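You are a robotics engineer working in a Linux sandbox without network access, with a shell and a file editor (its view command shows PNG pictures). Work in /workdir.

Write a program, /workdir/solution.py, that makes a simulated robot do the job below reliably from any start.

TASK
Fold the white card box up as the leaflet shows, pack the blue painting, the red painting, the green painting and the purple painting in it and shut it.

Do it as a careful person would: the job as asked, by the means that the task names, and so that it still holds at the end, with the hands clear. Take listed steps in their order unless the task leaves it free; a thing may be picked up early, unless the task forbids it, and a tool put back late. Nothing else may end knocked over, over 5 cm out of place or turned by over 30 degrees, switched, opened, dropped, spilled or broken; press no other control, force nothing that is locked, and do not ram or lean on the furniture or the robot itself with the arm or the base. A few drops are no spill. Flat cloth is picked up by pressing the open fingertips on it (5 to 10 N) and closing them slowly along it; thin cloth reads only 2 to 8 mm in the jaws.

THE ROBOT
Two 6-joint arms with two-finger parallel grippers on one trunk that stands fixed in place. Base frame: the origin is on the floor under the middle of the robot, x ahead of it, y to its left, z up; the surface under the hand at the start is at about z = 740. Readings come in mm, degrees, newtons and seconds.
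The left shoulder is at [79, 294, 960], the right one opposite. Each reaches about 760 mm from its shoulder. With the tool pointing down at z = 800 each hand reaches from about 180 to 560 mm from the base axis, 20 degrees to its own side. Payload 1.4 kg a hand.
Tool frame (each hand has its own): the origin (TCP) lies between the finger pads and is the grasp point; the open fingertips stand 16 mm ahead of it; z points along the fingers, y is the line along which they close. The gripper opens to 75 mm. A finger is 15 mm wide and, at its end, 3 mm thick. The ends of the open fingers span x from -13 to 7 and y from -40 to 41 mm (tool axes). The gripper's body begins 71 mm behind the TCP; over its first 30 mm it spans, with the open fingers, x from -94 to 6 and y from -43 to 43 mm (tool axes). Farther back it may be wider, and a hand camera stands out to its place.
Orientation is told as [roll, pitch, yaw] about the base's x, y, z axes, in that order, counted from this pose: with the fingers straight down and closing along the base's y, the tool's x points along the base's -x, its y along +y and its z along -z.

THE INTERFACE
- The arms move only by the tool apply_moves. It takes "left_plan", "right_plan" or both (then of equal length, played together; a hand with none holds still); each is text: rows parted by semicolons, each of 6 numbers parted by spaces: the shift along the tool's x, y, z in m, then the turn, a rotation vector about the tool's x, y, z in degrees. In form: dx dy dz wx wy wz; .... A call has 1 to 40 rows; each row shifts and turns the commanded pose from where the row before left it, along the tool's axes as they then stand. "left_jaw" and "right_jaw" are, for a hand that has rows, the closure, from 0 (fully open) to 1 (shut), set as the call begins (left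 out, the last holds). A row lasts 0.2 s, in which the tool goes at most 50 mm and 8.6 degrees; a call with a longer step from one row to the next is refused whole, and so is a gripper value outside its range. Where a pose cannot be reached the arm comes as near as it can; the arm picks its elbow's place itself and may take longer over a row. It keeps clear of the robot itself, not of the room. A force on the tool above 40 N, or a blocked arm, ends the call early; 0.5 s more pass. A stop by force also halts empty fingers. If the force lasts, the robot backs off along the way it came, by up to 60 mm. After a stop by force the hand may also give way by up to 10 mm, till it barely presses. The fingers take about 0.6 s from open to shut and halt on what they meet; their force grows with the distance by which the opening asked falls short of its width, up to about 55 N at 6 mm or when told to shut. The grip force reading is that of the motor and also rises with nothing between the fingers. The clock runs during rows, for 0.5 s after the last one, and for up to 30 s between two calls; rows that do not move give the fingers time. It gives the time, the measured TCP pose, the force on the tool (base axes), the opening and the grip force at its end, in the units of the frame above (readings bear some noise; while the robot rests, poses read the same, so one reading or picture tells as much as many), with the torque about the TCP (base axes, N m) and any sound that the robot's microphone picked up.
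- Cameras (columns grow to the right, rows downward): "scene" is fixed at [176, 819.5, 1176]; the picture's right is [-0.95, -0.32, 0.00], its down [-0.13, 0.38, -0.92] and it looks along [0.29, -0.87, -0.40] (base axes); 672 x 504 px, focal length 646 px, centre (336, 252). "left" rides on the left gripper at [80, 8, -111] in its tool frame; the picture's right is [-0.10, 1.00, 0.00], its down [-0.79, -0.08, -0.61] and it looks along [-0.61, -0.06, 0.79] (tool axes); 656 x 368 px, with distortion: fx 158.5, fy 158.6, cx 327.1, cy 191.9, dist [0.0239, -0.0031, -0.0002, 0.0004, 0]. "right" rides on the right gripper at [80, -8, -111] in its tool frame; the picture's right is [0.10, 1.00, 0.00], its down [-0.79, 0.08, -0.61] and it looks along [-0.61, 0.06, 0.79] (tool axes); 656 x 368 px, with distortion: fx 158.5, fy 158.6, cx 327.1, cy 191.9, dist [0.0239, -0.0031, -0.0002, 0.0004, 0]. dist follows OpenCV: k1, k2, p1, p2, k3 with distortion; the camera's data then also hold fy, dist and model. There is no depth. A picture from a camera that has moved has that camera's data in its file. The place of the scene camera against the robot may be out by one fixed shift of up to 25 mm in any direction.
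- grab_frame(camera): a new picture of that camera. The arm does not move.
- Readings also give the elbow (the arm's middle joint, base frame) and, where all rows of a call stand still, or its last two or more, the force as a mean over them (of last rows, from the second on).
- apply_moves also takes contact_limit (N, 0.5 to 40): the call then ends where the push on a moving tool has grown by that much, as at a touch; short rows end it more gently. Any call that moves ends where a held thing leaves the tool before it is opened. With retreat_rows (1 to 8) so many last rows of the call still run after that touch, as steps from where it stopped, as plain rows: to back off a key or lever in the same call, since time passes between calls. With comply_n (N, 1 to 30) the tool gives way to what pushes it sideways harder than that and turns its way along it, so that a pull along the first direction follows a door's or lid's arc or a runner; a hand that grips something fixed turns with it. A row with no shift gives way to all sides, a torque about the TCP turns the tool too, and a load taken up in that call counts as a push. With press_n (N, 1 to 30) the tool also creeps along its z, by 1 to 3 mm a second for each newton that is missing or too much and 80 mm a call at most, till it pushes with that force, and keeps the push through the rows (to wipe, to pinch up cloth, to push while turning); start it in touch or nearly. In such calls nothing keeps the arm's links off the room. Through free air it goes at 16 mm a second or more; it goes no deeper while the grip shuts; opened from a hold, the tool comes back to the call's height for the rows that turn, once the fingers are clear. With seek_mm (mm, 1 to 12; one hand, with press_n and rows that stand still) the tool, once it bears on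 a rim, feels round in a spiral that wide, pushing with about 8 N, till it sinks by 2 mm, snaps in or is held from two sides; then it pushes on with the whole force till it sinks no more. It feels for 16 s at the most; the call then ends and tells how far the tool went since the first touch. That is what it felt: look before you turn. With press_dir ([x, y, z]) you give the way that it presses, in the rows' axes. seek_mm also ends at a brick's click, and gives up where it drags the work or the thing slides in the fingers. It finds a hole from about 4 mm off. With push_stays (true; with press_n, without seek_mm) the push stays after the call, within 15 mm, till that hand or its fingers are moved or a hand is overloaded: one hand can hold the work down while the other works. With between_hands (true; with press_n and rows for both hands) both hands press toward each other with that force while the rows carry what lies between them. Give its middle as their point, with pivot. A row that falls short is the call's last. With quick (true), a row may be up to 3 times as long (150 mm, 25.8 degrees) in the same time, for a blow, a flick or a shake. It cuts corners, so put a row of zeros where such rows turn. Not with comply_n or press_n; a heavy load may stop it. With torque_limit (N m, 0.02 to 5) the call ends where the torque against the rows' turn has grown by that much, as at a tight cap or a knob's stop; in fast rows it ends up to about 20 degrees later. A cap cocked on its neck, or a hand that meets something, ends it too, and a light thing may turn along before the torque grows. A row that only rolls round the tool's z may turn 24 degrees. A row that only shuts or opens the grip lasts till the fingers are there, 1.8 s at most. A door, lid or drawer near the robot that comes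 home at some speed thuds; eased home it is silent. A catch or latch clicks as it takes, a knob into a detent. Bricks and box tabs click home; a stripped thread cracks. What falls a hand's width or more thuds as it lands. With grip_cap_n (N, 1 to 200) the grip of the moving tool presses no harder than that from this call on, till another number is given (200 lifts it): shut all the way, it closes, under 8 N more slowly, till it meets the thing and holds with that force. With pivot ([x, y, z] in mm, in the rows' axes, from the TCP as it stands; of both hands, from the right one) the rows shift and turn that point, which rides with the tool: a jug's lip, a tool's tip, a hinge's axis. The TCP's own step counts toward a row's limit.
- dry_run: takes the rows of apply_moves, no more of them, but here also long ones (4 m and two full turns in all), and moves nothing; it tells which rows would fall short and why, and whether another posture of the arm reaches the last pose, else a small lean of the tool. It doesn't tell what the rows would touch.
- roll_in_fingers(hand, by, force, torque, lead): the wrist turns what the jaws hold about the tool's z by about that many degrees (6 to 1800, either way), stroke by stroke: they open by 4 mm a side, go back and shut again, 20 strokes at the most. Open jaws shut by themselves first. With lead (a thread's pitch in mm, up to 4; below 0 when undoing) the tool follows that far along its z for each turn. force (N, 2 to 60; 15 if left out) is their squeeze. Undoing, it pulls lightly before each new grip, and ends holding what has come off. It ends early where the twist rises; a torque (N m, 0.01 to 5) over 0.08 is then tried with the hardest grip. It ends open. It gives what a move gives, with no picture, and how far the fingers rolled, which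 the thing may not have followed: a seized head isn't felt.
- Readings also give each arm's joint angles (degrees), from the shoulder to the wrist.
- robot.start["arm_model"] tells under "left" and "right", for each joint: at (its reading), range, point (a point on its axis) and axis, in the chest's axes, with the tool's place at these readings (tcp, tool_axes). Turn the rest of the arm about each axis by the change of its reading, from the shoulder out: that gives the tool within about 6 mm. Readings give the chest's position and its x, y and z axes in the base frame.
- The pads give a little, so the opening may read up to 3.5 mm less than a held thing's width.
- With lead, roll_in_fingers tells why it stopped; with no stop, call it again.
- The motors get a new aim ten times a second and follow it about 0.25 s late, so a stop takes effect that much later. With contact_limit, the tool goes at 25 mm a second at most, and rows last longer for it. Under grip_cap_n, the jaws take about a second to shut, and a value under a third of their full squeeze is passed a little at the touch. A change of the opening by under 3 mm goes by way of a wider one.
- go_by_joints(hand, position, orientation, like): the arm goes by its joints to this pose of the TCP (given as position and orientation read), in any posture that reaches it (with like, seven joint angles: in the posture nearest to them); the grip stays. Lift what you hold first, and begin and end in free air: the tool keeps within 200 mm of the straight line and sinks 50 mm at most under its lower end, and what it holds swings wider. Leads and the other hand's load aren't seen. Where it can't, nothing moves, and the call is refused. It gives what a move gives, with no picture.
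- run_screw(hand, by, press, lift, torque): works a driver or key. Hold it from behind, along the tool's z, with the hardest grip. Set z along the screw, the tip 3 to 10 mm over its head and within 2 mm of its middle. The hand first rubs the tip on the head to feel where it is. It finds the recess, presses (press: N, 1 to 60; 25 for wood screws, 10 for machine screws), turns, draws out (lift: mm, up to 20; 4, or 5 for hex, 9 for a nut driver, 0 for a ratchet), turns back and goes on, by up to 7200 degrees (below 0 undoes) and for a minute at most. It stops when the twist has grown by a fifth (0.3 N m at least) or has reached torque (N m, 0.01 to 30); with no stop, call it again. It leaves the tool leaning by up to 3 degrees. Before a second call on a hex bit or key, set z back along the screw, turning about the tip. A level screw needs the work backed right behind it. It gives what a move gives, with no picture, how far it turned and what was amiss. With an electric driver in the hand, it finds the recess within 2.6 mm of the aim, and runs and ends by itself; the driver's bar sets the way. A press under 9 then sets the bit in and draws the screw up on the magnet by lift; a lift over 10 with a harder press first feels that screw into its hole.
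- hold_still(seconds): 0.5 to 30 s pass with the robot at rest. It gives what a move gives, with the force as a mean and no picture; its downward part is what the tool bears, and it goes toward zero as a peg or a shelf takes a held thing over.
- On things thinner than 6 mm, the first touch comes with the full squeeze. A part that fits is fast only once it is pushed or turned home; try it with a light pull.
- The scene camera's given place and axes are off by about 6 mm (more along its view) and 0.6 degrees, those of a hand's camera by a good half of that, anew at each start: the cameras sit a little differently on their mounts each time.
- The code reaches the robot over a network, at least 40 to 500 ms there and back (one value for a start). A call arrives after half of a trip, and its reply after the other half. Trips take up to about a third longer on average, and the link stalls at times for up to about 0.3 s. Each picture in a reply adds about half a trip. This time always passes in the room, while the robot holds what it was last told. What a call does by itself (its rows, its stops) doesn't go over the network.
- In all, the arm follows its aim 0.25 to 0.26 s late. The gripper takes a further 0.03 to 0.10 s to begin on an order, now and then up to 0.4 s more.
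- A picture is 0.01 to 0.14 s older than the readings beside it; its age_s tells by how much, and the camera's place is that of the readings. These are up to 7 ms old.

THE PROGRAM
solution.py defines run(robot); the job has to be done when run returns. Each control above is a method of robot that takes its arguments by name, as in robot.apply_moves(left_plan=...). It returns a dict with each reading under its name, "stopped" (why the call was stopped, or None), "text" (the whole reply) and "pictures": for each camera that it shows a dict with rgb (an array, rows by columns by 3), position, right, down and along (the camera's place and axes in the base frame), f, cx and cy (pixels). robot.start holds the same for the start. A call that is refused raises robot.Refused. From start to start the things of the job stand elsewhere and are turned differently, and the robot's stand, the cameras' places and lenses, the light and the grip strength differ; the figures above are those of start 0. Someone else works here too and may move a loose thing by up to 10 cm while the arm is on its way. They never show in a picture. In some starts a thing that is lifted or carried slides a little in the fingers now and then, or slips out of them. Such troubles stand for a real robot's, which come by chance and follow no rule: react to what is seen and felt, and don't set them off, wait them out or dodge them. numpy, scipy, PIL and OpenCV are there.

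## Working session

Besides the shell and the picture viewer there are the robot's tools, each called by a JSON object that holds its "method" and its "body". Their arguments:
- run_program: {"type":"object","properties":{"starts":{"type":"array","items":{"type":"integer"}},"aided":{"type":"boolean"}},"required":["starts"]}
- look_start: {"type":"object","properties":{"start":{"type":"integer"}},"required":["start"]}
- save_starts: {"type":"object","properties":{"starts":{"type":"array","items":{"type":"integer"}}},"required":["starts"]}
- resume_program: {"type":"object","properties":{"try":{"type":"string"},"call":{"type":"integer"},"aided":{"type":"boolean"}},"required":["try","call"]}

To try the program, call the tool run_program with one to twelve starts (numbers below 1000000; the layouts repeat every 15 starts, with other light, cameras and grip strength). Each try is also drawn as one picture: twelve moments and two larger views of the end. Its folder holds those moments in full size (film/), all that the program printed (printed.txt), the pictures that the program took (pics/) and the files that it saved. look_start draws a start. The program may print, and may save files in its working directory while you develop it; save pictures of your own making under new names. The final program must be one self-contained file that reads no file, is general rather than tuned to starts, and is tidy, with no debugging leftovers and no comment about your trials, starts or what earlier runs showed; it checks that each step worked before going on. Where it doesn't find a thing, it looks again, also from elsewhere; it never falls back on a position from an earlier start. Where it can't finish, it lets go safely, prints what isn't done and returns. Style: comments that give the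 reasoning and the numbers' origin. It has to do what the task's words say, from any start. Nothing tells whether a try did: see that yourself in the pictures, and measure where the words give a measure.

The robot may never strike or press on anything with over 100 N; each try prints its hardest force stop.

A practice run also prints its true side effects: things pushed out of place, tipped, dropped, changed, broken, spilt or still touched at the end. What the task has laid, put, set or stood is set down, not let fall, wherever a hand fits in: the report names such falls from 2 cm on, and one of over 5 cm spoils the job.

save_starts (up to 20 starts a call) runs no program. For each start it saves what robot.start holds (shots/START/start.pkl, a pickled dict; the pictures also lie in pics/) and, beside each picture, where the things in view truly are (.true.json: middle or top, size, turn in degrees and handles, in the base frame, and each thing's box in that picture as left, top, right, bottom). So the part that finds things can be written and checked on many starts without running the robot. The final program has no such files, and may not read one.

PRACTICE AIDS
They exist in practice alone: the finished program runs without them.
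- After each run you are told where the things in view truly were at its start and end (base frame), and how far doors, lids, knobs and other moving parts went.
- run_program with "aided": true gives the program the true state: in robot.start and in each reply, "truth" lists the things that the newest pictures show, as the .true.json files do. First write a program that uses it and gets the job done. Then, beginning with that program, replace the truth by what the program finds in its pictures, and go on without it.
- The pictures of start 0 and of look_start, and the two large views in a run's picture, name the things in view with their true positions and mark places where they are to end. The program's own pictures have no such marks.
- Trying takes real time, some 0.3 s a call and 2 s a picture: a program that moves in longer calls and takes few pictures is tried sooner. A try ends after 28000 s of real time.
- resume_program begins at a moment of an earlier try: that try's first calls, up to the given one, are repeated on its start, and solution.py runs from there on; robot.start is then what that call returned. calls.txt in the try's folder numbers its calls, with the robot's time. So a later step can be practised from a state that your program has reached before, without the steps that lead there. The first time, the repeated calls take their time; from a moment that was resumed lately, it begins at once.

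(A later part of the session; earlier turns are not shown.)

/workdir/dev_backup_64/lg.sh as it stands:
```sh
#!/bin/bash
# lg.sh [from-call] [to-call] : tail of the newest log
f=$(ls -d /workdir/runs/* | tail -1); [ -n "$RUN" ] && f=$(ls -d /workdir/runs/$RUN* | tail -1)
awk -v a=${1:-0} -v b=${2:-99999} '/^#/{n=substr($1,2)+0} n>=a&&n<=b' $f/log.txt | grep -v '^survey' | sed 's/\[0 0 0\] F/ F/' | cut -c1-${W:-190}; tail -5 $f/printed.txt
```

```bash
cd /workdir/dev; cat p_arm.py p_paint.py; cat lg.sh sum.sh
```

```text
# ---------------------------------------------------------------- the arms

STIFFNESS = np.array([80, 80, 80, 10, 10, 10]) * np.pi / 180
DEAD_BAND = np.array([0.28, 0.68, 0.55, 0.38, 0.4, 0.38])
BACKLASH = np.array([0.125, 0.03, 0.02, 0.03, 0.04, 0.03])
SAG = np.array([0, 0.04, 0.1, 0.4, 0.5, 0.5])
PLAY = np.array([0, 0, 0, 0.06, 0.06, 0.06])


class Trouble(Exception):
    """A step of the job did not work."""


class Moved(Exception):
    """A thing is not where it was when the step was planned."""


def jacobian(hand, q):
    T, points, axes = forward(hand, q)
    return np.vstack([np.cross(axes, T[:3, 3] - points).T * np.pi / 180, axes.T])


def weight_torque(hand, q):
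    T, P, A = forward(hand, q)
    masses = np.array([0, 1.5, 1.0, 0.45, 0.4, 0.8])
    centres = np.array([P[0], (P[1] + P[2]) / 2, (P[2] + P[3]) / 2, (P[3] + P[4]) / 2, P[4], ap(T, [-35, 0, -105])])
    lever = np.cumsum((masses[:, None] * centres)[::-1], 0)[::-1] - np.cumsum(masses[::-1])[::-1, None] * P
    return -9.81e-3 * (A[:, 0] * lever[:, 1] - A[:, 1] * lever[:, 0])


class Arm:
    """What is known of one arm: its calibration, what it was told and where it has got to."""

    def __init__(self, hand, start):
        self.hand = hand
        self.errors = np.zeros(12)
        self.told = read_pose(start, hand)
        view = View(start['pictures'][hand])
        self.mount, self.tint = inv(self.told) @ view.pose, view.tint
        self.band, self.bias, self.trim = DEAD_BAND.copy(), np.zeros(6), np.zeros(6)
        self.way, self.slack, self.push = np.zeros(6), np.zeros(6), np.zeros(6)
        self.q = inverse(hand, self.told)[0]
        self.read(start)
        self.aim, self.sure = self.q.copy(), True

    def read(self, reply):
        q = inverse(self.hand, read_pose(reply, self.hand))[0]
        self.slack = np.clip(self.slack + (q - self.q) / 0.25, -1, 1)
        self.q = q
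        self.force = np.array(reply[self.hand + '_wrist_force'], float)
        self.torque = np.array(reply[self.hand + '_torque'], float)
        self.width = reply[self.hand + '_gripper_width']

    def halt(self, moved):
        """After a stop the controller may aim at the measured pose; the force reading tells whether it does."""
        lag = inverse(self.hand, self.told)[0] - self.q
        felt = self.effort(self.q, -np.r_[self.force, 1000 * self.torque]) / STIFFNESS
        if moved or np.linalg.norm((lag - felt) * STIFFNESS) > np.linalg.norm(felt * STIFFNESS) + 1:
            self.told, self.aim = forward(self.hand, self.q + felt * (np.linalg.norm(self.force) > 6))[0], self.q.copy()
            self.push, self.trim = np.zeros(6), np.zeros(6)
        self.sure = False

    def effort(self, q, push):
        """The joint torques that make the fingertips exert a force (N) and a moment (N mm)."""
        J = jacobian(self.hand, q)
        return J[:3].T @ push[:3] * (0.18 / np.pi) + J[3:].T @ push[3:] / 1000

    def give(self, q, slack, effort):
        torque = weight_torque(self.hand, q) - effort
        return SAG * torque + PLAY * np.tanh(torque / 0.1) - BACKLASH * slack

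    def stand(self, errors):
        base = tf(None, arm_base(self.hand))
        return nudge(base, errors[6:]) @ inv(base)

    def model(self, links, errors):
        return self.stand(errors) @ forward(self.hand, links + errors[:6])[0]

    @property
    def links(self):
        lag = inverse(self.hand, self.told)[0] - self.q - self.bias
        return self.q + self.give(self.q, self.slack, STIFFNESS * (lag - np.clip(lag, -self.band, self.band)))

    @property
    def pose(self):
        return self.model(self.links, self.errors)

    @property
    def goal(self):
        return self.model(self.aim + self.give(self.aim, self.way, self.effort(self.aim, self.push)), self.errors)

    def joints(self, G, push=np.zeros(6)):
        """The joint readings at which the fingertips truly are at G, and the room left to the joints' ends."""
        q, room = inverse(self.hand, inv(self.stand(self.errors)) @ G)
        q = q - self.errors[:6]
        q = q - self.give(q, self.way, self.effort(q, push))
        return q, min(room, (q - LIMITS[:, 0]).min(), (LIMITS[:, 1] - q).min())

    def room(self, G):
        """Degrees to spare at G; 3 mm from the trunk count as one."""
        q, room = self.joints(G)
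        return min(room, trunk_room(self.hand, q) / 3 - 3)

    def bearable(self, q, push, stuck=False):
        """The push, cut down (sideways first) to what the controller lets pass, if need be with the arm `stuck` where it is.

        It calls the arm blocked once the command lies 80 mm (50 mm and 4 mm a newton under load, 150 mm at most) or 28 degrees of a joint beyond it.
        """
        pushes = push * np.clip(np.linspace(0, 2, 81)[:, None] - [1, 1, 0, 1, 1, 1], 0, 1)
        turn = self.effort(q, pushes.T).T / STIFFNESS + stuck * (q - self.q)
        lag = np.linalg.norm(turn @ jacobian(self.hand, q)[:3].T, axis=1)
        fits = (lag < np.clip(30 + 4 * np.linalg.norm(pushes[:, :3], axis=1), 62, 128) + 8 * stuck) & (np.abs(turn).max(1) < 25)
        return pushes[np.flatnonzero(fits).max(initial=0)]

    def hardest(self, G):
        return self.bearable(self.joints(G)[0], np.r_[40 * Z, 0, 0, 0])[2]

    def order(self, q, push):
        """The pose to command so that the joints come to rest at q while the fingertips exert `push`."""
        free = q + self.effort(q, push) / STIFFNESS
        self.way = np.clip(self.way + (free - self.aim - self.effort(self.aim, self.push) / STIFFNESS) / 0.12, -1, 1)
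        self.aim, self.push = q, push
        q = np.clip(free + self.band * self.way + self.bias + self.trim, LIMITS[:, 0] + 1.5, LIMITS[:, 1] - 1.5)
        q[2] = max(q[2], 24.0)
        return forward(self.hand, q)[0]

    def learn(self):
        """After a long free move, what is left of the error tunes the friction and weight terms."""
        error = np.clip(self.aim - self.q + self.trim, -0.6, 0.6)
        self.band = np.clip(self.band + 0.12 * error * self.way, 0.6 * DEAD_BAND, 1.6 * DEAD_BAND)
        self.bias = np.clip(self.bias + 0.2 * error, -0.8, 0.8)


def row(A, B):
    D = inv(A @ tf(None, -TIP * Z)) @ B @ tf(None, -TIP * Z)
    return D[:3, 3], rotvec(D[:3, :3])


# Balls (link, x, y, z, radius) that cover an arm with the margin that its controller keeps, as dry_run tells it.
BALLS = np.array([(0, 0, 0, 264, 50), (0, 0, 0, 204, 52), (1, 16, 0, 60, 80), (1, 120, 0, 60, 28), (1, 175, 0, 60, 30), (1, 229, 0, 62, 45),
                  (1, 252, 0, 62, 45), (2, 22, 0, 0, 42), (2, 84, 0, 46, 25), (2, 55, 0, 71, 30), (3, -10, 0, 5, 29), (3, 5, 0, 72, 30),
                  (4, -45, 0, -164, 30), (4, -45, 0, -110, 40), (4, 82, 0, -128, 26), (4, 43, 0, -140, 12), (4, -45, 0, -60, 25)]
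                 + [(4, x, side * y, z, r) for side in (1, -1) for x, y, z, r in ((3, 55, -76, 10), (-45, 52, -80, 13), (-85, 53, -76, 12), (-15, 36, -20, 15))], float)


def balls(hand, q):
    F = link_frames(hand, q)[BALLS[:, 0].astype(int)]
    return np.einsum('kij,kj->ki', F[:, :3, :3], BALLS[:, 1:4]) + F[:, :3, 3]


def apart(joints):
    """The least room between the two arms at these joint angles."""
    return (cdist(*(balls(hand, joints[hand]) for hand in HANDS)) - BALLS[:, 4] - BALLS[:, 4:]).min()


def trunk_room(hand, q):
    """The room between an arm and the robot's pedestal, which is guarded out to x = 160, |y| = 250, z = 870."""
    P = balls(hand, q)
    beyond = np.c_[P[:, 0], np.abs(P[:, 1]), P[:, 2]] - [160, 250, 870]
    return (np.linalg.norm(np.maximum(beyond, 0), axis=1) + np.minimum(beyond.max(1), 0) - BALLS[:, 4]).min()


def hand_room(T, gap, panels):
    """How far the hand at T stays from these panels."""
    P, least = ap(T, np.vstack(hand_parts(gap))), 50.0
    for into, low, high in panels:
        Q = ap(into, P)
        least = min(least, np.linalg.norm(Q - np.clip(Q, low, high), axis=1).min())
    return least


def waypoint(w):
    """A pose, or a pose with a force or with a force and a moment, as (pose, push)."""
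    return (w[0], np.r_[w[1], 0, 0, 0][:6]) if isinstance(w, tuple) else (w, np.zeros(6))


def other(hand):
    return HANDS[1 - HANDS.index(hand)]


HEIGHTS = TABLE + np.array([75, 110, 150, 190, 220])
PARK = {hand: tool([290, -380 * SIGN[hand], 920], 30 * SIGN[hand]) for hand in HANDS}


class Rig:
    """Both arms, moved in true poses of the point between their fingertips."""

    def __init__(self, robot):
        self.robot = robot
        self.arms = {hand: Arm(hand, robot.start) for hand in HANDS}
        self.heard = ''

    def __getitem__(self, hand):
        return self.arms[hand]

    def play(self, plans, jaws=None, **options):
        """Runs lists of (joint angles, push), one for each row."""
        count = max(len(plan) for plan in plans.values())
        orders = {h: [self[h].told] + [self[h].order(*plan[min(i, len(plan) - 1)]) for i in range(count)] for h, plan in plans.items()}
        steps = []
        for i in range(count):
            n = int(np.ceil(max(max(np.linalg.norm(d) / 48, np.linalg.norm(w) / 8.3, 1e-6) for d, w in (row(*o[i:i + 2]) for o in orders.values()))))
            steps += [{h: blend(o[i], o[i + 1], (k + 1) / n) for h, o in orders.items()} for k in range(n)]
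        for first in range(0, len(steps), 40):
            call = dict(options)
            for hand in plans:
                poses = [self[hand].told] + [step[hand] for step in steps[first:first + 40]]
                call[hand + '_plan'] = ';'.join('%.6f %.6f %.6f %.4f %.4f %.4f' % (*d / 1000, *w) for d, w in map(row, poses, poses[1:]))
                if jaws and hand in jaws:
                    call[hand + '_jaw'] = float(np.clip(1 - jaws[hand] / 75.0, 0, 1))
            reply = self.robot.apply_moves(**call)
            self.heard += reply['text']
            for hand, arm in self.arms.items():
                arm.told = steps[first:first + 40][-1].get(hand, arm.told)
                arm.read(reply)
            if reply['stopped'] or 'out of reach' in reply['text']:
                for hand, arm in self.arms.items():
                    arm.halt(hand in plans)
                raise Trouble(reply['stopped'] or 'a place is out of reach')

    def move(self, paths, jaws=None, mm=10.0, deg=5.0, rest=0, **options):
        """Straight lines through each hand's waypoints: poses, or pairs of a pose and the push there."""
        paths = {h: [waypoint(w) for w in (p if isinstance(p, list) else [p])] for h, p in paths.items()}
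        plans = {h: [] for h in paths}
        here = {h: (self[h].goal, self[h].push) for h in paths}
        for i in range(max(len(p) for p in paths.values())):
            there = {h: p[min(i, len(p) - 1)] for h, p in paths.items()}
            n = int(np.ceil(max(max(np.linalg.norm(there[h][0][:3, 3] - here[h][0][:3, 3]) / mm, 1e-6,
                                    np.linalg.norm(rotvec(here[h][0][:3, :3].T @ there[h][0][:3, :3])) / deg,
                                    np.linalg.norm(there[h][1][:3] - here[h][1][:3]) / 2.5) for h in paths)))
            for h in paths:
                for t in np.arange(1, n + 1) / n:
                    push = here[h][1] * (1 - t) + there[h][1] * t
                    q, room = self[h].joints(blend(here[h][0], there[h][0], t), push)
                    if room < -4:
                        raise Trouble('a place is out of the %s arm\'s reach' % h)
                    plans[h].append((q, self[h].bearable(q, push)))
            here = there
        self.play({h: plan + plan[-1:] * rest for h, plan in plans.items()}, jaws, **options)

    def lifted(self, hand, T, height):
        return T if T[2, 3] >= height else self.reachable(hand, shifted(T, Z * (height - T[2, 3])), room=0)

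    def crossing(self, at, goals, over, count):
        """The joint angles at which the hands cross from `at` to the goals, no lower than `over`."""
        ends = [{h: self[h].joints(self.lifted(h, T, over))[0] for h, T in poses.items()} for poses in (at, {**at, **goals})]
        return [{h: ends[0][h] * (1 - t) + ends[1][h] * t for h in at} for t in np.linspace(0, 1, count)]

    def travel(self, goals, jaws=None, panels=()):
        """Flies the hands over the standing panels: together, in turn, or with one parked first, whichever keeps them apart."""
        def gap(stages):
            at, least = {h: self[h].goal for h in HANDS}, np.inf
            for stage in stages:
                least = min(least, *(apart(q) + 25 * abs(k / 6 - 1) ** 3 for k, q in enumerate(self.crossing(at, stage, HEIGHTS[0], 13))))
                at.update(stage)
            return least

        def clears(stage, over):
            way = self.crossing({h: self[h].goal for h in stage}, stage, over, 11)
            return all(hand_room(self[h].model(q[h], self[h].errors), 75, panels) > 18 for q in way for h in stage)
        final = {**{h: self[h].goal for h in HANDS}, **goals}
        ways = [[goals]] + [[{h: goals[h]} for h in order if h in goals] for order in (HANDS, HANDS[::-1])]
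        ways += [[{a: PARK[a]}, {b: final[b]}, {a: final[a]}] for a, b in (HANDS, HANDS[::-1])]
        for stage in max(ways, key=lambda stages: min(gap(stages), 30) - len(stages)):
            over = next((over for over in HEIGHTS if clears(stage, over)), HEIGHTS[-1])
            self.fly(stage, {h: w for h, w in (jaws or {}).items() if h in stage}, over)

    def fly(self, goals, jaws=None, over=None):
        """Through free air by the joints; with `over`, by way of that height above both ends."""
        legs = {}
        for hand, G in goals.items():
            arm = self[hand]
            arm.trim = np.zeros(6)
            ends = [arm.goal, G]
            if over:
                ends[1:1] = [self.lifted(hand, T, over) for T in ends]
            legs[hand] = [arm.aim] + [arm.joints(T)[0] for T in ends[1:]]
            if arm.joints(G)[1] < -4:
                raise Trouble('a place is out of the %s arm\'s reach' % hand)
        plans = {hand: [] for hand in goals}
        for i in range(3 if over else 1):
            n = int(np.ceil(max(np.max(np.abs(leg[i + 1] - leg[i]) / [4, 4, 5, 7, 7, 8]) for leg in legs.values()))) + 1
            for hand, leg in legs.items():
                ease = [1 - (1 - t) ** 1.4 if i == (2 if over else 0) else t for t in np.arange(1, n + 1) / n]
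                plans[hand] += [(leg[i] + (leg[i + 1] - leg[i]) * t, np.zeros(6)) for t in ease]
        self.play(plans, jaws)
        for hand in goals:
            arm = self[hand]
            if not arm.sure:
                turn = Ro.from_matrix(arm.told[:3, :3] @ DOWN).as_euler('xyz', degrees=True)
                arm.read(self.robot.go_by_joints(hand=hand, position=ap(arm.told, -TIP * Z).tolist(), orientation=turn.tolist()))
                arm.sure = True
            arm.learn()

    def settle(self, *hands, within=1.0, tries=4):
        """Works off the error that friction has left, in free air."""
        for _ in range(tries):
            off = [h for h in hands if np.linalg.norm(self[h].pose[:3, 3] - self[h].goal[:3, 3]) > within]
            if not off:
                break
            for hand in off:
                arm = self[hand]
                error = arm.aim - arm.q
                wrong = np.abs(error) * np.linalg.norm(jacobian(hand, arm.q)[:3], axis=0) > 0.45 * within
                turned = wrong & (error * arm.way < 0)
                arm.trim = np.clip(arm.trim + np.where(turned, -0.25 * arm.band * np.sign(error), 0.8 * error * wrong), -1.5, 1.5)
                arm.way = np.where(wrong, np.sign(error), arm.way)
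            self.play({h: [(self[h].aim, self[h].push)] for h in off})

    def look(self, hand):
        picture, arm = self.robot.grab_frame(camera=hand)['pictures'][hand], self[hand]
        return View(picture, arm.tint, arm.pose @ arm.mount, [(each.pose, each.width) for each in self.arms.values()])

    def reachable(self, hand, G, beside=None, room=5):
        """G, drawn toward the arm and leant outward until the joints have room, and so has the other arm if it is at `beside`."""
        arm, out = self[hand], (G[:3, 3] - arm_base(hand)) * [1, 1, 0]
        out /= np.linalg.norm(out)
        for k in range(30):
            T = shifted(about(np.cross(out, Z), min(2.0 * k, 40), G[:3, 3]) @ G, -3.0 * k * out)
            q, spare = arm.joints(T)
            if spare >= room and (beside is None or apart({hand: q, other(hand): self[other(hand)].joints(beside)[0]}) > 20):
                return T
        return G


PAINTING = np.array([70.0, 50.0, 16.0])
CORNERS = np.array(list(itertools.product((-0.5, 0.5), (-0.5, 0.5), (0, 1)))) * PAINTING
HUES = {'blue': (195, 245), 'red': (-14, 14), 'green': (68, 165), 'purple': (255, 335)}


def find_painting(view, colour, foot=TABLE, middle=(480, 0), half=(250, 460)):
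    """How well a painting that lies at this height is seen (0 to 1), and its pose.

    Its marbling is of its hue and of white, never as brown as the bench, so its outline is laid over as much of those as it can cover.
    """
    hue, saturation, value = cv2.split(cv2.cvtColor(cv2.GaussianBlur(view.rgb, (0, 0), 0.7), cv2.COLOR_RGB2HSV))
    low, high = HUES[colour]
    own = (((hue - low) % 360 < high - low) & (saturation > 0.22) & (value > 0.2 * view.level) & (view.black == 0)).astype(np.float32)
    brown = (np.abs(hue - 36) < 16) & (saturation > 0.26) & (saturation < 0.65)
    worth = np.where(own, 0.75, np.where(view.black, 0, np.where(brown, -1.25, -0.15))).astype(np.float32)
    amiss = 2 * own + ((value < 0.3 * view.level) & (view.black == 0)) * np.float32(0.4)
    P = level_grid(middle, half, 4, foot + PAINTING[2])
    dense = cv2.blur(view.sample(own, view.project(P), 0), (13, 13))
    dense[np.linalg.norm(P - view.pose[:3, 3], axis=2) > 2.6 * (view.pose[2, 3] - foot)] = 0

    def covered(place, image=worth, scale=1.0):
        hull = cv2.convexHull(view.project(ap(place, CORNERS * scale)).astype(np.float32))[:, 0]
        corner, size = np.floor(hull.min(0)).astype(int), np.ceil(np.ptp(hull, axis=0)).astype(int) + 2
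        mask = cv2.fillConvexPoly(np.zeros(size[::-1], np.uint8), np.round((hull - corner) * 16).astype(np.int32), 255, cv2.LINE_AA, 4) / 255
        return (cv2.warpAffine(image, np.c_[np.eye(2), -corner], tuple(size), flags=cv2.INTER_NEAREST) * mask).sum()
    best = (0.0, None)
    for _ in range(3):
        if dense.max() < 0.2:
            break
        place = tf(None, P.reshape(-1, 3)[dense.argmax()] - PAINTING[2] * Z)
        dense[np.linalg.norm(P - place[:3, 3], axis=2) < 70] = 0

        def score(x):
            return covered(slid(place, x))
        place = slid(place, climb(score, max((climb(score, np.array([0.0, 0, yaw]), (8, 4), 2) for yaw in (0, 60, 120)), key=score), (2, 1), 2))
        quality = (covered(place, own - brown) - covered(place, amiss, 1.7) + covered(place, amiss, 1.1)) / max(150, covered(place, np.ones_like(own)))
        if quality > best[0] and (np.abs(place[:2, 3] - middle) < half).all():
            best = (quality, place)
    return best
#!/bin/bash
# lg.sh RUN START [from] [to] [regex]
f=$(ls -d /workdir/runs/$(printf %03d $1)_start$2 | tail -1)
awk -v a=${3:-0} -v b=${4:-99999} '/^#/{n=substr($1,2)+0} /^== #/{n=substr($2,2)+0} n>=a&&n<=b' $f/log.txt | grep -E "${5:-.}" | sed 's/ e\[0 0 0\]//g' | cut -c1-${W:-170}
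#!/bin/bash
# sum.sh RUN: one line of skills for each start
for d in /workdir/runs/$(printf %03d $1)_start*; do echo -n "${d##*_}: "; awk '/^== DONE/{printf "|"; next} /^== #/{t=$5; sub(/shift_painting/,"sp",t); sub(/carry:.*/,"c",t); sub(/crack:/,"k:",t); sub(/fold:/,"f:",t); sub(/tuck:/,"t:",t); sub(/recover/,"R"$2,t); printf "%s ",t} /MOVED/{printf "MV "} /^HALT/{printf "HALT "} /^!! (Not|The box)/{printf "%s ",substr($0,1,30)} /^END/{printf "%s %s",$2,$3} /^Traceback/{printf "EXC "}' $d/log.txt; echo; done
```

```bash
cd /workdir/dev; ./sum.sh 71; echo; W=200 ./lg.sh 71 16 535 570
```

```text
start15: calibrate |sp:blue sp:green sp:red sp:purple |k:sideR R#105 k:sideR k:sideL R#147 f:sideR f:sideL f:sideR f:sideR f:sideR HALT t376 cpu24
start16: calibrate |sp:green sp:blue sp:red sp:purple |k:sideR k:sideL f:sideR f:sideR f:sideL |c t:earR t:heelR c t:earL t:heelL |c heave:front c crease_roll roll_front |c c c k:wingR k:wingL f:wingR f:wingL |c heave:flap f:flap |raise_back |c sp:blue R#547 sp:blue sp:red R#574 R#575 R#576 R#577 R#578 R#579 R#580 HALT t1216 cpu80
start17: calibrate |sp:purple sp:blue sp:red MV sp:red sp:green |k:sideR R#109 k:sideR k:sideL f:sideR f:sideR f:sideL f:sideL |c t:earR t:heelR c t:earL t:heelL |c heave:front c crease_roll roll_front |c k:wingR k:wingL f:wingR f:wingL f:wingL f:wingL f:wingL HALT t936 cpu61
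start18: calibrate |sp:red sp:purple |drag:400,0,-90 k:sideR R#89 k:sideR k:sideL f:sideR f:sideR f:sideL f:sideL |c t:earR t:earR t:heelR t:heelR c t:earL t:earL t:heelL t:heelL |c heave:front c crease_roll roll_front |c c c k:wingR k:wingL f:wingR f:wingL |c heave:flap f:flap |raise_back |c sp:blue sp:red sp:green sp:purple |c shut |!! The box is folded, packed a t1420 cpu130
start19: calibrate |sp:blue sp:green sp:red sp:purple |k:sideR R#110 k:sideR k:sideL f:sideR f:sideL f:sideL |c t:earR t:heelR c t:earL t:earL t:heelL |c heave:front c crease_roll roll_front R#384 c roll_front R#431 c roll_front |c k:wingR k:wingL f:wingR f:wingL f:wingL f:wingL |c heave:flap f:flap f:flap |raise_back |c sp:blue sp:red sp:green sp:purple MV sp:purple MV sp:purple |c shut R#834 shut R#853 shut R#872 shut HALT t1738 cpu157
start21: calibrate |sp:purple sp:red sp:green sp:blue |drag:400,0,-90 k:sideR R#118 k:sideR k:sideL f:sideR f:sideL |c t:earR t:heelR c t:earL t:earL t:heelL t:heelL |c heave:front c crease_roll roll_front |c c c k:wingR k:wingL f:wingR f:wingL |c heave:flap f:flap |raise_back |c sp:blue sp:red R#619 sp:red R#631 sp:red R#643 sp:red R#655 sp:red R#667 sp:red R#679 sp:red HALT t1438 cpu105
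start22: calibrate |sp:blue sp:red R#59 sp:red sp:purple sp:green |k:sideR R#120 k:sideR k:sideL f:sideR f:sideR f:sideR f:sideR HALT t396 cpu24
start23: calibrate |sp:blue sp:red sp:purple |drag:400,0,-90 k:sideR R#113 k:sideR k:sideL f:sideR f:sideR f:sideL f:sideL |c t:earR t:heelR c t:earL t:earL t:heelL t:heelL |c heave:front c crease_roll roll_front R#441 roll_front R#479 c roll_front R#542 roll_front HALT t1062 cpu114
start24: calibrate |sp:blue sp:red R#66 R#90 R#114 R#138 R#162 R#186 R#210 R#234 HALT t323 cpu28
start26: calibrate |sp:green R#59 sp:green R#80 sp:green sp:purple sp:red |k:sideR R#141 k:sideR k:sideL f:sideR f:sideR f:sideL f:sideL |c t:earR t:heelR c t:earL t:earL t:heelL t:heelL |c heave:front c crease_roll roll_front |c c c k:wingR k:wingL f:wingR f:wingL f:wingL f:wingL f:wingL HALT t1123 cpu76
start27: calibrate |sp:purple sp:red sp:green sp:blue |k:sideR R#105 k:sideR k:sideL f:sideR f:sideR f:sideL f:sideL |c t:earR t:heelR c t:earL t:heelL |c heave:front c crease_roll roll_front |c k:wingR k:wingL f:wingR f:wingL |c heave:flap f:flap |raise_back |c sp:blue sp:red sp:green sp:purple |c shut |!! The box is folded, packed a t1273 cpu83
start28: calibrate |sp:red sp:purple sp:green sp:blue |k:sideR R#105 k:sideR k:sideL f:sideR f:sideR f:sideL f:sideL |c t:earR t:earR t:heelR t:heelR c t:earL t:heelL |c heave:front c crease_roll roll_front R#408 c roll_front R#457 roll_front R#495 c roll_front HALT t1115 cpu94

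#535 LOOK 253 0.72 d1.0 0.9s move 1.2 err [3.5 6.6] -0.3 lid=21(28) flap=58(49)
#536 carry:420,0, r[94 -20 21] e[2 0 1] F[1 0 1] w36 
#537 carry:420,0, r[92 -21 18] e[0 -1 -2] F[-2 0 0] w2 box(424 -181 746 y18 t3)
#538 carry:420,0, r[-7 82 21] e[-4 -2 -5] F[3 0 0] w2 box(409 -10 747 y-90 t2)
#539 carry:420,0, r[92 -18 19] e[2 -2 -3] F[1 -2 0] w30 back=36 box(409 -10 741 y-90 t0)
#540 carry:420,0, r[94 -24 68] e[0 3 -2] F[0 -1 -1] w30 
#542 LOOK 336 0.64 d0.9 0.9s move 2.5 err [7.4 4.3] 0.0 lid=21(27) flap=58(49)
== #542 t1150 cpu76 shift_painting:blue
#543 shift_painti l[-367 75 63] e[0 3 1] F[1 0 1] w72 r[373 -127 176] e[-1 -1 -4] F[0 1 1] w30 
#544 PAINT blue 0.79 [490 361 740] 0 err [8. 5.] 0
#545 shift_painti l[-367 74 26] F[-1 0 1] w72 blue(441 268 748 y2 t0)
#546 shift_painti l[-367 74 6] e[0 0 1] F[0 -1 2] w72 
#547 shift_painti l[-366 73 5] e[1 -1 -1] F[1 0 0] w0 
!! Trying again, as the blue painting is not in the fingers.
== #547 t1165 cpu76 recover
#548 recover l[-366 73 4] F[1 -1 2] w14 r[373 -128 174] e[0 0 -2] F[0 1 0] w44 
#549 recover l[-366 75 18] e[-1 3 1] F[1 0 -1] w14 r[374 -125 188] e[0 3 -1] F[0 0 0] w44 
#550 recover l[-366 39 77] e[-1 0 0] F[1 1 -1] w14 r[374 -125 188] e[1 3 -1] F[1 0 0] w44 
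#552 LOOK 247 0.64 d1.3 0.8s move 3.2 err [5.4 2.4] -0.1 flap=58(49)
#554 PAINT blue 0.79 [448 270 740] 2 err [7. 2.] 0
#554 PAINT blue 0.57 [446 266 740] -4 err [5. -2.] -6
#554 PAINT green 0.69 [380 361 740] 0 err [6. 5.] 0
#554 PAINT green 0.65 [379 350 740] -6 err [5. -6.] -6
#554 PAINT red 0.67 [330 -360 740] 2 err [7. 3.] 1
== #554 t1170 cpu78 shift_painting:blue
#555 shift_painti l[-281 32 60] e[-2 -1 -1] F[-1 -1 1] w72 r[372 -123 178] e[0 1 -2] F[-1 1 0] w44 
#556 PAINT blue 0.81 [447 272 740] 2 err [6. 4.] 0
#557 shift_painti l[-281 30 26] e[-2 -2 0] F[0 -1 1] w72 
#558 shift_painti l[-280 30 24] e[0 -1 -2] F[0 -2 0] w72 
#559 shift_painti l[-280 32 25] F[0 2 0] w72 
#560 shift_painti l[-280 27 4] e[0 -5 -2] F[-1 -2 6] w72 
#561 shift_painti l[-279 30 4] e[0 -2 -2] F[-1 -1 3] w46 
#562 shift_painti l[-280 31 29] e[0 -1 -3] F[1 0 -1] w46 blue(442 268 773 y2 t0)
#563 shift_painti l[-151 0 31] e[-1 -2 -2] F[0 -2 0] w46 blue(412 140 776 y0 t0)
#564 shift_painti l[-150 1 58] e[0 -1 -1] F[1 2 -3] w46 blue(412 140 803 y0 t0)
#565 shift_painti l[-34 0 58] e[-1 -2 -2] F[-2 -2 0] w46 blue(412 23 803 y0 t0)
#566 shift_painti l[-37 -4 6] e[-3 -7 -3] F[-1 -1 7] w46 blue(408 26 751 y0 t0)
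#567 shift_painti l[-32 2 10] e[2 1 1] F[0 -1 -1] w61 
#568 shift_painti l[-33 0 63] e[-1 -2 -1] F[2 1 -1] w61 
#569 PAINT blue 0.79 [419 29 743] 0 err [11.5 4.4] 0
```

```bash
cd /workdir/dev; cat p_dev.py
```

```text
import pickle, os, re, time, glob, traceback
np.set_printoptions(precision=1, suppress=True, linewidth=250)
LOG = open('log.txt', 'w')
DEV = {'truth': {}, 'calls': 0, 'tag': '', 'job': None, 'fresh': [], 'last': {}, 't': 0}
def say(*a):
    print(re.sub(r'\[ +', '[', re.sub(r' +', ' ', ' '.join(str(round(x, 2) if isinstance(x, float) else x) for x in a))), file=LOG, flush=True)
_print = print
def print(*a, **k):
    if 'file' in k: return _print(*a, **k)
    say('!!', *a); _print(*a)
class Spy:
    def __init__(s, robot):
        s.r = robot; s.start = robot.start; s.Refused = robot.Refused; s.keep(robot.start)
    def keep(s, r):
        for t in r.get('truth', []) or []: DEV['truth'][t['name'].replace('white card box ', '')] = t
        DEV['fresh'] = [t['name'].replace('white card box ', '') for t in r.get('truth', []) or []]
        if 'left_position' in r: DEV['last'] = r; DEV['t'] = r['time_s']
    def __getattr__(s, k):
        def f(**kw):
            r = getattr(s.r, k)(**kw); DEV['calls'] += 1; s.keep(r)
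            if k == 'grab_frame': DEV['pic'] = r['pictures'][kw['camera']]
            return r
        return f
TRUE_NAME = {'front wall': 'front', 'wall top': 'top', 'inner wall': 'inner', 'back wall': 'back', 'lid': 'lid', 'lid flap': 'flap'}
for _s, _t in (('left', 'L'), ('right', 'R')):
    TRUE_NAME.update({_s + ' side': 'side' + _t, _s + ' front ear': 'ear' + _t, _s + ' back ear': 'heel' + _t, _s + ' lid wing': 'wing' + _t})
def true_angles():
    return {TRUE_NAME[k]: t['now'] for k, t in DEV['truth'].items() if 'now' in t and k in TRUE_NAME}
def true_box():
    b = DEV['truth']['white card box']; return tf(rot(Z, b['yaw']), [*b['centre'][:2], TABLE])
def truth_line():
    if 'white card box' not in DEV['truth']: return ''
    seen, out = DEV.setdefault('shown', {}), []
    for k, v in true_angles().items():
        if abs(seen.get(k, 0) - v) >= 0.9: seen[k] = v; out.append('%s=%.0f' % (k, v))
    for k, b in DEV['truth'].items():
        if k == 'white card box' or 'painting' in k:
            v = np.r_[b['centre'], b['yaw'], b['tilt']]
            if np.abs(v - seen.get(k, 0)).max() > (1.9 if k[0] == 'w' else 4): seen[k] = v; out.append('%s(%.0f %.0f %.0f y%.0f t%.0f)' % (k.split()[-1 if k[0] == 'w' else 0], *v))
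    return ' '.join(out)
def wrap_method(cls, name):
    def deco(f):
        old = getattr(cls, name); setattr(cls, name, lambda self, *a, **k: f(old, self, *a, **k))
    return deco
r0 = lambda v: np.round(v).astype(int)
def clearance(rig, qs):
    cmd = {h: q + rig[h].effort(q, p) / STIFFNESS for h, (q, p) in qs.items()}; qs = {h: v[0] for h, v in qs.items()}
    cam = min(ap(forward(h, qs[h])[0], [(105, 0, -108), (-94, 43, -71), (-94, -43, -71)])[:, 2].min() for h in HANDS) - TABLE
    return min(apart(qs), apart(cmd)), cam, min(trunk_room(h, Q[h]) for h in HANDS for Q in (qs, cmd)), min((np.minimum(Q[h] - LIMITS[:, 0], LIMITS[:, 1] - Q[h])).min() for h in HANDS for Q in (qs, cmd)), min(Q[h][2] - 28.8 for h in HANDS for Q in (qs, cmd))
@wrap_method(Rig, 'play')
def _(old, rig, plans, jaws=None, **o):
    job = DEV['job']
    if DEV.get('mock'):
        n = max(len(p) for p in plans.values())
        g = np.min([clearance(rig, {h: plans[h][min(i, len(plans[h]) - 1)] if h in plans else (rig[h].aim, rig[h].push) for h in HANDS}) for i in list(range(0, n, 2)) + [n - 1]], 0)
        M = DEV.setdefault('min', {}); M[DEV['tag']] = np.minimum(g, M.get(DEV['tag'], 999))
        if g[0] < 12 or g[3] < 2 or g[2] < 10: say('   CLOSE', g, DEV['tag'], [f.name + ':%d' % f.lineno for f in traceback.extract_stack()[-6:-2]])
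    try: return old(rig, plans, jaws, **o)
    finally:
        Bi = inv(job.B if job.B is not None else np.eye(4)); R = Bi[:3, :3]
        say('#%d' % DEV['calls'], DEV['tag'], *['%s%s e%s F%s w%.0f' % (h[0], r0(ap(Bi, rig[h].pose[:3, 3])), r0(R @ (rig[h].pose[:3, 3] - rig[h].goal[:3, 3])), r0(R @ rig[h].force), rig[h].width) for h in plans if not (job.held and job.held[0] == h and len(plans) > 1)], truth_line())
        extra = [l for l in DEV['last']['text'].split('\n') if l and not l.startswith(('stops so far', 'time_s', 'left_', 'right_', 'left joints', 'right joints', 'chest'))]
        if extra: say('   TEXT #%d' % DEV['calls'], str(extra)[:260])
@wrap_method(Rig, 'look')
def _(old, rig, hand):
    view, job = old(rig, hand), DEV['job']
    if not DEV.get('mock'):
        pic = {k: v for k, v in DEV['pic'].items() if k != 'rgb'}; pic['png'] = cv2.imencode('.png', np.asarray(DEV['pic']['rgb']))[1]
        pickle.dump(dict(pic=pic, cam=hand, pose=view.pose, tint=view.tint, tag=DEV['tag'], truth=dict(DEV['truth']), ang=true_angles(), B=job.B, est=dict(job.angles), unsure=list(job.unsure), hidden=job.hidden,
                         links=rig[hand].links, tips={h: rig[h].pose for h in HANDS}, widths={h: rig[h].width for h in HANDS}), open('snap_%03d.pkl' % DEV['calls'], 'wb'))
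        line = truth_line()
        if line: say('#%d pic' % DEV['calls'], line)
    return view
_track, _solve, _find_painting = track, solve_arms, find_painting
def track(views, B, angles, unsure=(), fixed=()):
    t = time.process_time(); fit = _track(views, B, angles, unsure, fixed); T = true_angles()
    err = '' if 'white card box' not in DEV['truth'] else 'err %s %.1f' % (fit.B[:2, 3] - true_box()[:2, 3], wrap(yaw_of(fit.B) - yaw_of(true_box())))
    say('#%d LOOK %d %.2f d%.1f %.1fs move %.1f' % (DEV['calls'], fit.found, fit.share, fit.doubt, time.process_time() - t, gone(B, fit.B, 150)), err,
        *['%s%s=%.0f(%s)' % (n, '' if fit.shows(n, angles[n]) else '?', fit.angles[n], '%.0f' % T[n] if n in T else '') for n in CREASES if any(n in g for g in unsure) or (n in T and abs(T[n] - fit.angles[n]) > 6) or (not T and abs(fit.angles[n] - angles[n]) > 3)])
    return fit
def solve_arms(rig, B, sightings):
    B, misses = _solve(rig, B, sightings)
    if len(sightings) > 12: say('CAL', len(sightings), misses, B[:2, 3], yaw_of(B))
    return B, misses
def find_painting(view, colour, *a):
    q, P = _find_painting(view, colour, *a); t = DEV['truth'].get(colour + ' painting')
    if q > 0.3 or a: say('#%d PAINT %s %.2f' % (DEV['calls'], colour, q), '' if P is None else '%s %.0f' % (r0(P[:3, 3]), yaw_of(P)), '' if t is None or P is None else 'err %s %.0f' % (P[:2, 3] - t['centre'][:2], wrap(2 * (yaw_of(P) - t['yaw'])) / 2))
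    return q, P
@wrap_method(Folder, 'stance')
def _(old, job, hand, poses, busy, force, coming):
    T = old(job, hand, poses, busy, force, coming); L = inv(job.B) @ T
    say('   hold', hand, r0(L[:3, 3]), 'axis', np.round(10 * L[:3, 2]), 'x', np.round(10 * L[:3, 0]), 'walls %.0f hardest %.0f room %.0f' % (hand_room(T, 0, job.standing(coming)), job.rig[hand].hardest(T), job.rig[hand].room(T)))
    return T
def save_state():
    os.makedirs('st', exist_ok=True); job = DEV['job']
    pickle.dump(dict(arms={h: job.rig[h].__dict__ for h in HANDS}, truth=DEV['truth'], step=DEV.get('step'), job={k: v for k, v in job.__dict__.items() if k != 'rig'}), open('st/%d.pkl' % DEV['calls'], 'wb'))
for _n in 'calibrate crack fold tuck carry drag heave crease_roll roll_front reseat_front raise_back shut shift_painting recover'.split():
    @wrap_method(Job, _n)
    def _(old, job, *a, _n=_n, **k):
        if _n != 'recover' and not DEV.get('depth'): save_state()
        DEV['tag'] = _n + (':' + a[0] if a and isinstance(a[0], str) else '') + (':%d,%d,%d' % (*a[0][:2, 3], yaw_of(a[0])) if _n in ('carry', 'drag') else '')
        say('== #%d t%.0f cpu%.0f' % (DEV['calls'], DEV['t'], time.process_time()), DEV['tag']); DEV['tag'] = DEV['tag'][:12] if not DEV.get('mock') else DEV['tag']; DEV['depth'] = DEV.get('depth', 0) + 1
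        seen = DEV.setdefault('seen', collections.Counter()); seen[DEV.get('step'), DEV['tag']] += 1; DEV['count'] = DEV.get('count', 0) + 1
        if not DEV.get('mock') and DEV['depth'] == 1 and (seen[DEV.get('step'), DEV['tag']] > DEV.get('most', 4) + 4 * (_n in ('recover', 'shift_painting')) or DEV['count'] > DEV.get('skills', 999)): say('HALT'); raise Halt
        try: return old(job, *a, **k)
        except Moved: say('   MOVED'); raise
        finally: DEV['depth'] -= 1
@wrap_method(Job, '__init__')
def _(old, job, robot):
    DEV['job'] = job
    if not DEV.get('resume'): return old(job, robot)
    q = {h: inverse(h, read_pose(robot.start, h))[0] for h in HANDS}
    states = [(f, pickle.load(open(f, 'rb'))) for r in DEV['resume'] for f in glob.glob('/workdir/runs/%03d_*/st/*.pkl' % r)]
    f, d = min(states, key=lambda s: sum(np.abs(s[1]['arms'][h]['q'] - q[h]).sum() for h in HANDS))
    say('RESUME', f, sum(np.abs(d['arms'][h]['q'] - q[h]).sum() for h in HANDS))
    Rig.__init__ = lambda *a: None; old(job, robot)
    rig = job.rig = Rig.__new__(Rig); rig.robot = robot; rig.heard = ''; rig.arms = {}
    for h in HANDS: rig.arms[h] = Arm.__new__(Arm); rig.arms[h].__dict__.update(d['arms'][h])
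    job.__dict__.update(d['job']); DEV['truth'] = {**d['truth'], **DEV['truth']}; DEV['calls'] = int(os.path.basename(f)[:-4]); DEV['skip'] = d['step']
class Halt(Exception): pass
@wrap_method(Job, 'finish')
def _(old, job, step, goes):
    if DEV.get('skip') not in (None, step.__name__): return
    DEV['skip'], DEV['step'] = None, step.__name__
    old(job, step, goes); say('== DONE', step.__name__, '#%d' % DEV['calls'])
    if DEV.get('until') == step.__name__: raise Halt
_run = run
def run(robot):
    try: _run(Spy(robot))
    except Halt: pass
    except Exception: say(traceback.format_exc()); raise
    say('END t%.0f cpu%.0f' % (DEV['t'], time.process_time()), {k: round(v) for k, v in true_angles().items()})
```

```bash
cd /workdir/dev; W=260 ./lg.sh 71 16 570 577; echo ------; W=260 ./lg.sh 71 21 603 632; echo -----; W=260 ./lg.sh 71 26 48 82
```

```text
#571 LOOK 267 0.66 d1.1 0.9s move 1.8 err [5.4 3.7] -0.4 flap?=58(49)
== #571 t1200 cpu79 shift_painting:red
#572 shift_painti r[353 -84 59] e[-1 -1 -2] F[0 -1 0] w72 l[-387 -127 181] e[-1 1 1] F[0 1 0] w61 
#573 PAINT red 0.55 [328 -360 740] 2 err [5. 3.] 1
#574 shift_painti r[353 -86 31] F[0 -1 1] w72 
 TEXT #574 ["right hand out of reach, approached as far as the arm can: row 4 (row 4: the arm would meet the robot's body; short by 7.0 mm and 0.0 degrees)"]
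!! Trying again, as a place is out of reach.
== #574 t1209 cpu79 recover
#575 recover l[-385 -131 181] F[0 2 1] w74 r[353 -85 31] F[-1 -1 1] w74 
 TEXT #575 ["right hand out of reach, approached as far as the arm can: row 1 (row 1: the arm would meet the robot's body; short by 5.0 mm and 0.0 degrees)"]
!! Trying again, as a place is out of reach.
== #575 t1210 cpu79 recover
#576 recover l[-383 -134 182] F[0 1 -1] w74 r[353 -85 31] F[0 1 1] w74 
 TEXT #576 ["right hand out of reach, approached as far as the arm can: row 1 (row 1: the arm would meet the robot's body; short by 4.0 mm and 0.0 degrees)"]
!! Trying again, as a place is out of reach.
== #576 t1212 cpu79 recover
#577 recover l[-380 -139 182] F[0 1 0] w74 r[353 -85 31] F[-1 0 1] w74 
 TEXT #577 ["right hand out of reach, approached as far as the arm can: row 1 (row 1: the arm would meet the robot's body; short by 4.0 mm and 0.0 degrees)"]
!! Trying again, as a place is out of reach.
== #577 t1213 cpu80 recover
------
#603 shift_painti l[-364 25 27] e[-2 3 1] F[1 -1 -1] w72 
#604 shift_painti l[-363 21 25] e[-1 -1 0] F[0 1 0] w72 
#605 shift_painti l[-363 21 6] e[0 -1 0] F[0 -1 0] w72 
#606 shift_painti l[-363 20 4] e[1 -2 -2] F[0 -1 1] w46 
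#607 shift_painti l[-363 23 31] e[0 2 -2] F[-1 -1 0] w46 blue(437 367 775 y-180 t0)
#608 shift_painti l[-151 2 34] F[-1 0 0] w46 blue(418 154 778 y-180 t1)
#609 shift_painti l[-150 3 59] e[1 2 1] F[0 1 -1] w46 blue(419 152 804 y-179 t0)
#610 shift_painti l[-33 3 60] e[0 1 1] F[-2 -2 0] w46 blue(419 35 805 y-180 t0)
#611 shift_painti l[-36 -2 7] e[-2 -4 -2] F[-3 -1 4] w46 blue(414 38 751 y-179 t0)
#612 shift_painti l[-32 3 10] e[1 1 2] F[-1 0 -1] w61 
#613 shift_painti l[-33 2 64] F[0 -1 0] w61 
#614 PAINT blue 0.82 [419 33 743] 0 err [4.6 -5.4] -1
#616 LOOK 268 0.74 d1.0 1.0s move 1.5 err [3. -5.8] -0.3
== #616 t1348 cpu96 shift_painting:red
#617 shift_painti r[353 -107 58] e[-1 0 -3] F[-1 -1 1] w72 l[-380 -128 180] e[1 0 0] F[0 1 1] w61 
#618 PAINT red 0.61 [307 -359 740] 0 err [-2. -5.] 1
#619 shift_painti r[353 -107 57] F[0 0 0] w72 
 TEXT #619 ["right hand out of reach, approached as far as the arm can: row 1 (row 1: the arm would meet the robot's body; short by 6.0 mm and 0.0 degrees)"]
!! Trying again, as a place is out of reach.
== #619 t1358 cpu96 recover
#620 recover l[-379 -132 181] e[1 -3 1] F[0 2 0] w75 r[353 -109 53] e[0 -2 -3] F[1 2 0] w75 
#621 recover l[-380 -130 193] e[0 -1 1] F[0 1 -1] w75 r[355 -106 69] e[2 1 0] F[-1 -1 -1] w75 
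#622 recover l[-380 -129 195] e[0 0 3] F[0 0 0] w75 r[355 -132 114] e[2 1 0] F[0 0 -1] w75 
#624 LOOK 273 0.78 d1.7 1.0s move 0.9 err [2.8 -5.5] -0.1
#626 PAINT red 0.39 [305 -359 740] 4 err [-4. -5.] 5
#626 PAINT red 0.62 [307 -359 740] 0 err [-2. -5.] 1
#626 PAINT green 0.69 [332 360 740] 0 err [5. -7.] 0
#626 PAINT purple 0.67 [413 -360 740] -172 err [-4. -8.] 7
#626 PAINT purple 0.71 [415 -359 740] 0 err [-2. -7.] -1
== #626 t1362 cpu98 shift_painting:red
#627 shift_painti r[359 -109 60] e[1 -1 -1] F[-1 1 2] w72 l[-380 -127 180] e[2 -1 0] F[0 0 1] w75 
#630 PAINT red 0.61 [308 -359 740] 0 err [-1. -5.] 1
#631 shift_painti r[359 -106 57] F[0 0 2] w72 
 TEXT #631 ["right hand out of reach, approached as far as the arm can: row 1 (row 1: the arm would meet the robot's body; short by 3.0 mm and 0.0 degrees)"]
!! Trying again, as a place is out of reach.
== #631 t1373 cpu98 recover
#632 recover l[-380 -126 179] e[1 0 0] F[0 2 0] w75 r[359 -108 54] e[0 -2 -3] F[-1 -1 1] w75 
-----
#48 shift_painti l[-198 234 27] e[2 2 0] F[-1 4 -2] w72 
#49 shift_painti l[-199 230 25] e[-2 -2 -2] F[0 3 -1] w72 
#50 shift_painti l[-199 230 7] e[-2 -2 0] F[0 -2 1] w72 
#51 shift_painti l[-199 231 5] e[-2 -1 -1] F[-1 -1 0] w46 
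#52 shift_painti l[-199 232 33] e[-2 0 0] F[0 4 -2] w46 green(662 248 776 y161 t0)
#53 shift_painti l[-298 -105 35] e[1 2 1] F[0 2 -1] w46 green(330 361 777 y-179 t0)
#54 shift_painti l[-298 -105 35] F[-1 1 0] w46 
 TEXT #54 ["left hand out of reach, approached as far as the arm can: row 1 (row 1: the arm would meet the robot's body; short by 13.0 mm and 2.0 degrees)"]
#55 shift_painti l[-200 230 31] e[0 -2 -3] F[0 -4 1] w46 green(661 247 774 y161 t0)
#57 shift_painti l[-199 228 7] e[-2 -4 0] F[0 -3 4] w46 green(659 246 749 y161 t1)
#58 shift_painti l[-198 235 11] e[0 3 6] F[0 2 -1] w60 
#59 shift_painti l[-196 234 58] e[1 1 -4] F[0 0 -1] w60 
!! Trying again, as a place is out of reach.
== #59 t101 cpu11 recover
#60 recover l[-196 236 62] e[0 2 3] F[0 0 0] w74 r[444 -110 182] e[2 -4 1] F[-1 1 0] w75 
#61 recover l[-196 232 64] e[1 -1 -5] F[-1 -3 0] w74 r[444 -111 194] e[2 -4 1] F[0 1 -1] w75 
#62 recover l[-204 202 104] e[-1 -1 -5] F[-1 5 0] w74 r[444 -110 194] e[2 -4 1] F[-1 0 0] w75 
#64 LOOK 263 0.81 d1.1 0.1s move 1.5 err [0.4 -2.4] -0.1
#66 PAINT green 0.78 [662 242 740] -20 err [3. -4.] -1
#66 PAINT purple 0.71 [555 -186 740] 64 err [-3. -5.] -1
== #66 t105 cpu11 shift_painting:green
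#67 shift_painti l[-201 233 62] e[0 1 -1] F[0 -2 1] w74 r[446 -110 182] e[3 -4 1] F[-1 1 0] w75 
#69 PAINT green 0.77 [662 242 740] -20 err [3. -4.] -1
#70 shift_painti l[-198 232 27] F[0 1 2] w74 
#71 shift_painti l[-198 231 6] e[0 -1 -1] F[-1 1 0] w74 
#72 shift_painti l[-198 232 6] e[0 -1 -1] F[0 0 1] w46 
#73 shift_painti l[-198 231 28] e[0 -1 -5] F[0 0 -1] w46 green(659 246 771 y161 t1)
#74 shift_painti l[-299 -104 34] e[-2 1 0] F[-1 0 -1] w46 green(328 362 776 y-179 t1)
#75 shift_painti l[-299 -105 34] F[-1 1 -1] w46 
 TEXT #75 ["left hand out of reach, approached as far as the arm can: row 1 (row 1: the arm would meet the robot's body; short by 12.0 mm and 1.0 degrees)"]
#76 shift_painti l[-202 233 37] e[0 1 3] F[0 0 0] w46 green(661 250 779 y162 t1)
#78 shift_painti l[-199 228 6] e[-1 -5 -1] F[-1 1 4] w46 green(656 248 748 y162 t0)
#79 shift_painti l[-198 233 10] e[0 2 4] F[1 -2 0] w60 
#80 shift_painti l[-198 233 61] e[0 1 -1] F[0 1 -1] w60 
!! Trying again, as a place is out of reach.
== #80 t133 cpu11 recover
#81 recover l[-198 235 64] e[0 2 3] F[0 -4 1] w74 r[445 -109 181] e[1 0 0] F[-1 0 -1] w75 
#82 recover l[-198 232 69] e[0 0 -3] F[0 -1 0] w74 r[446 -108 193] e[1 1 0] F[0 0 -1] w75 
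```

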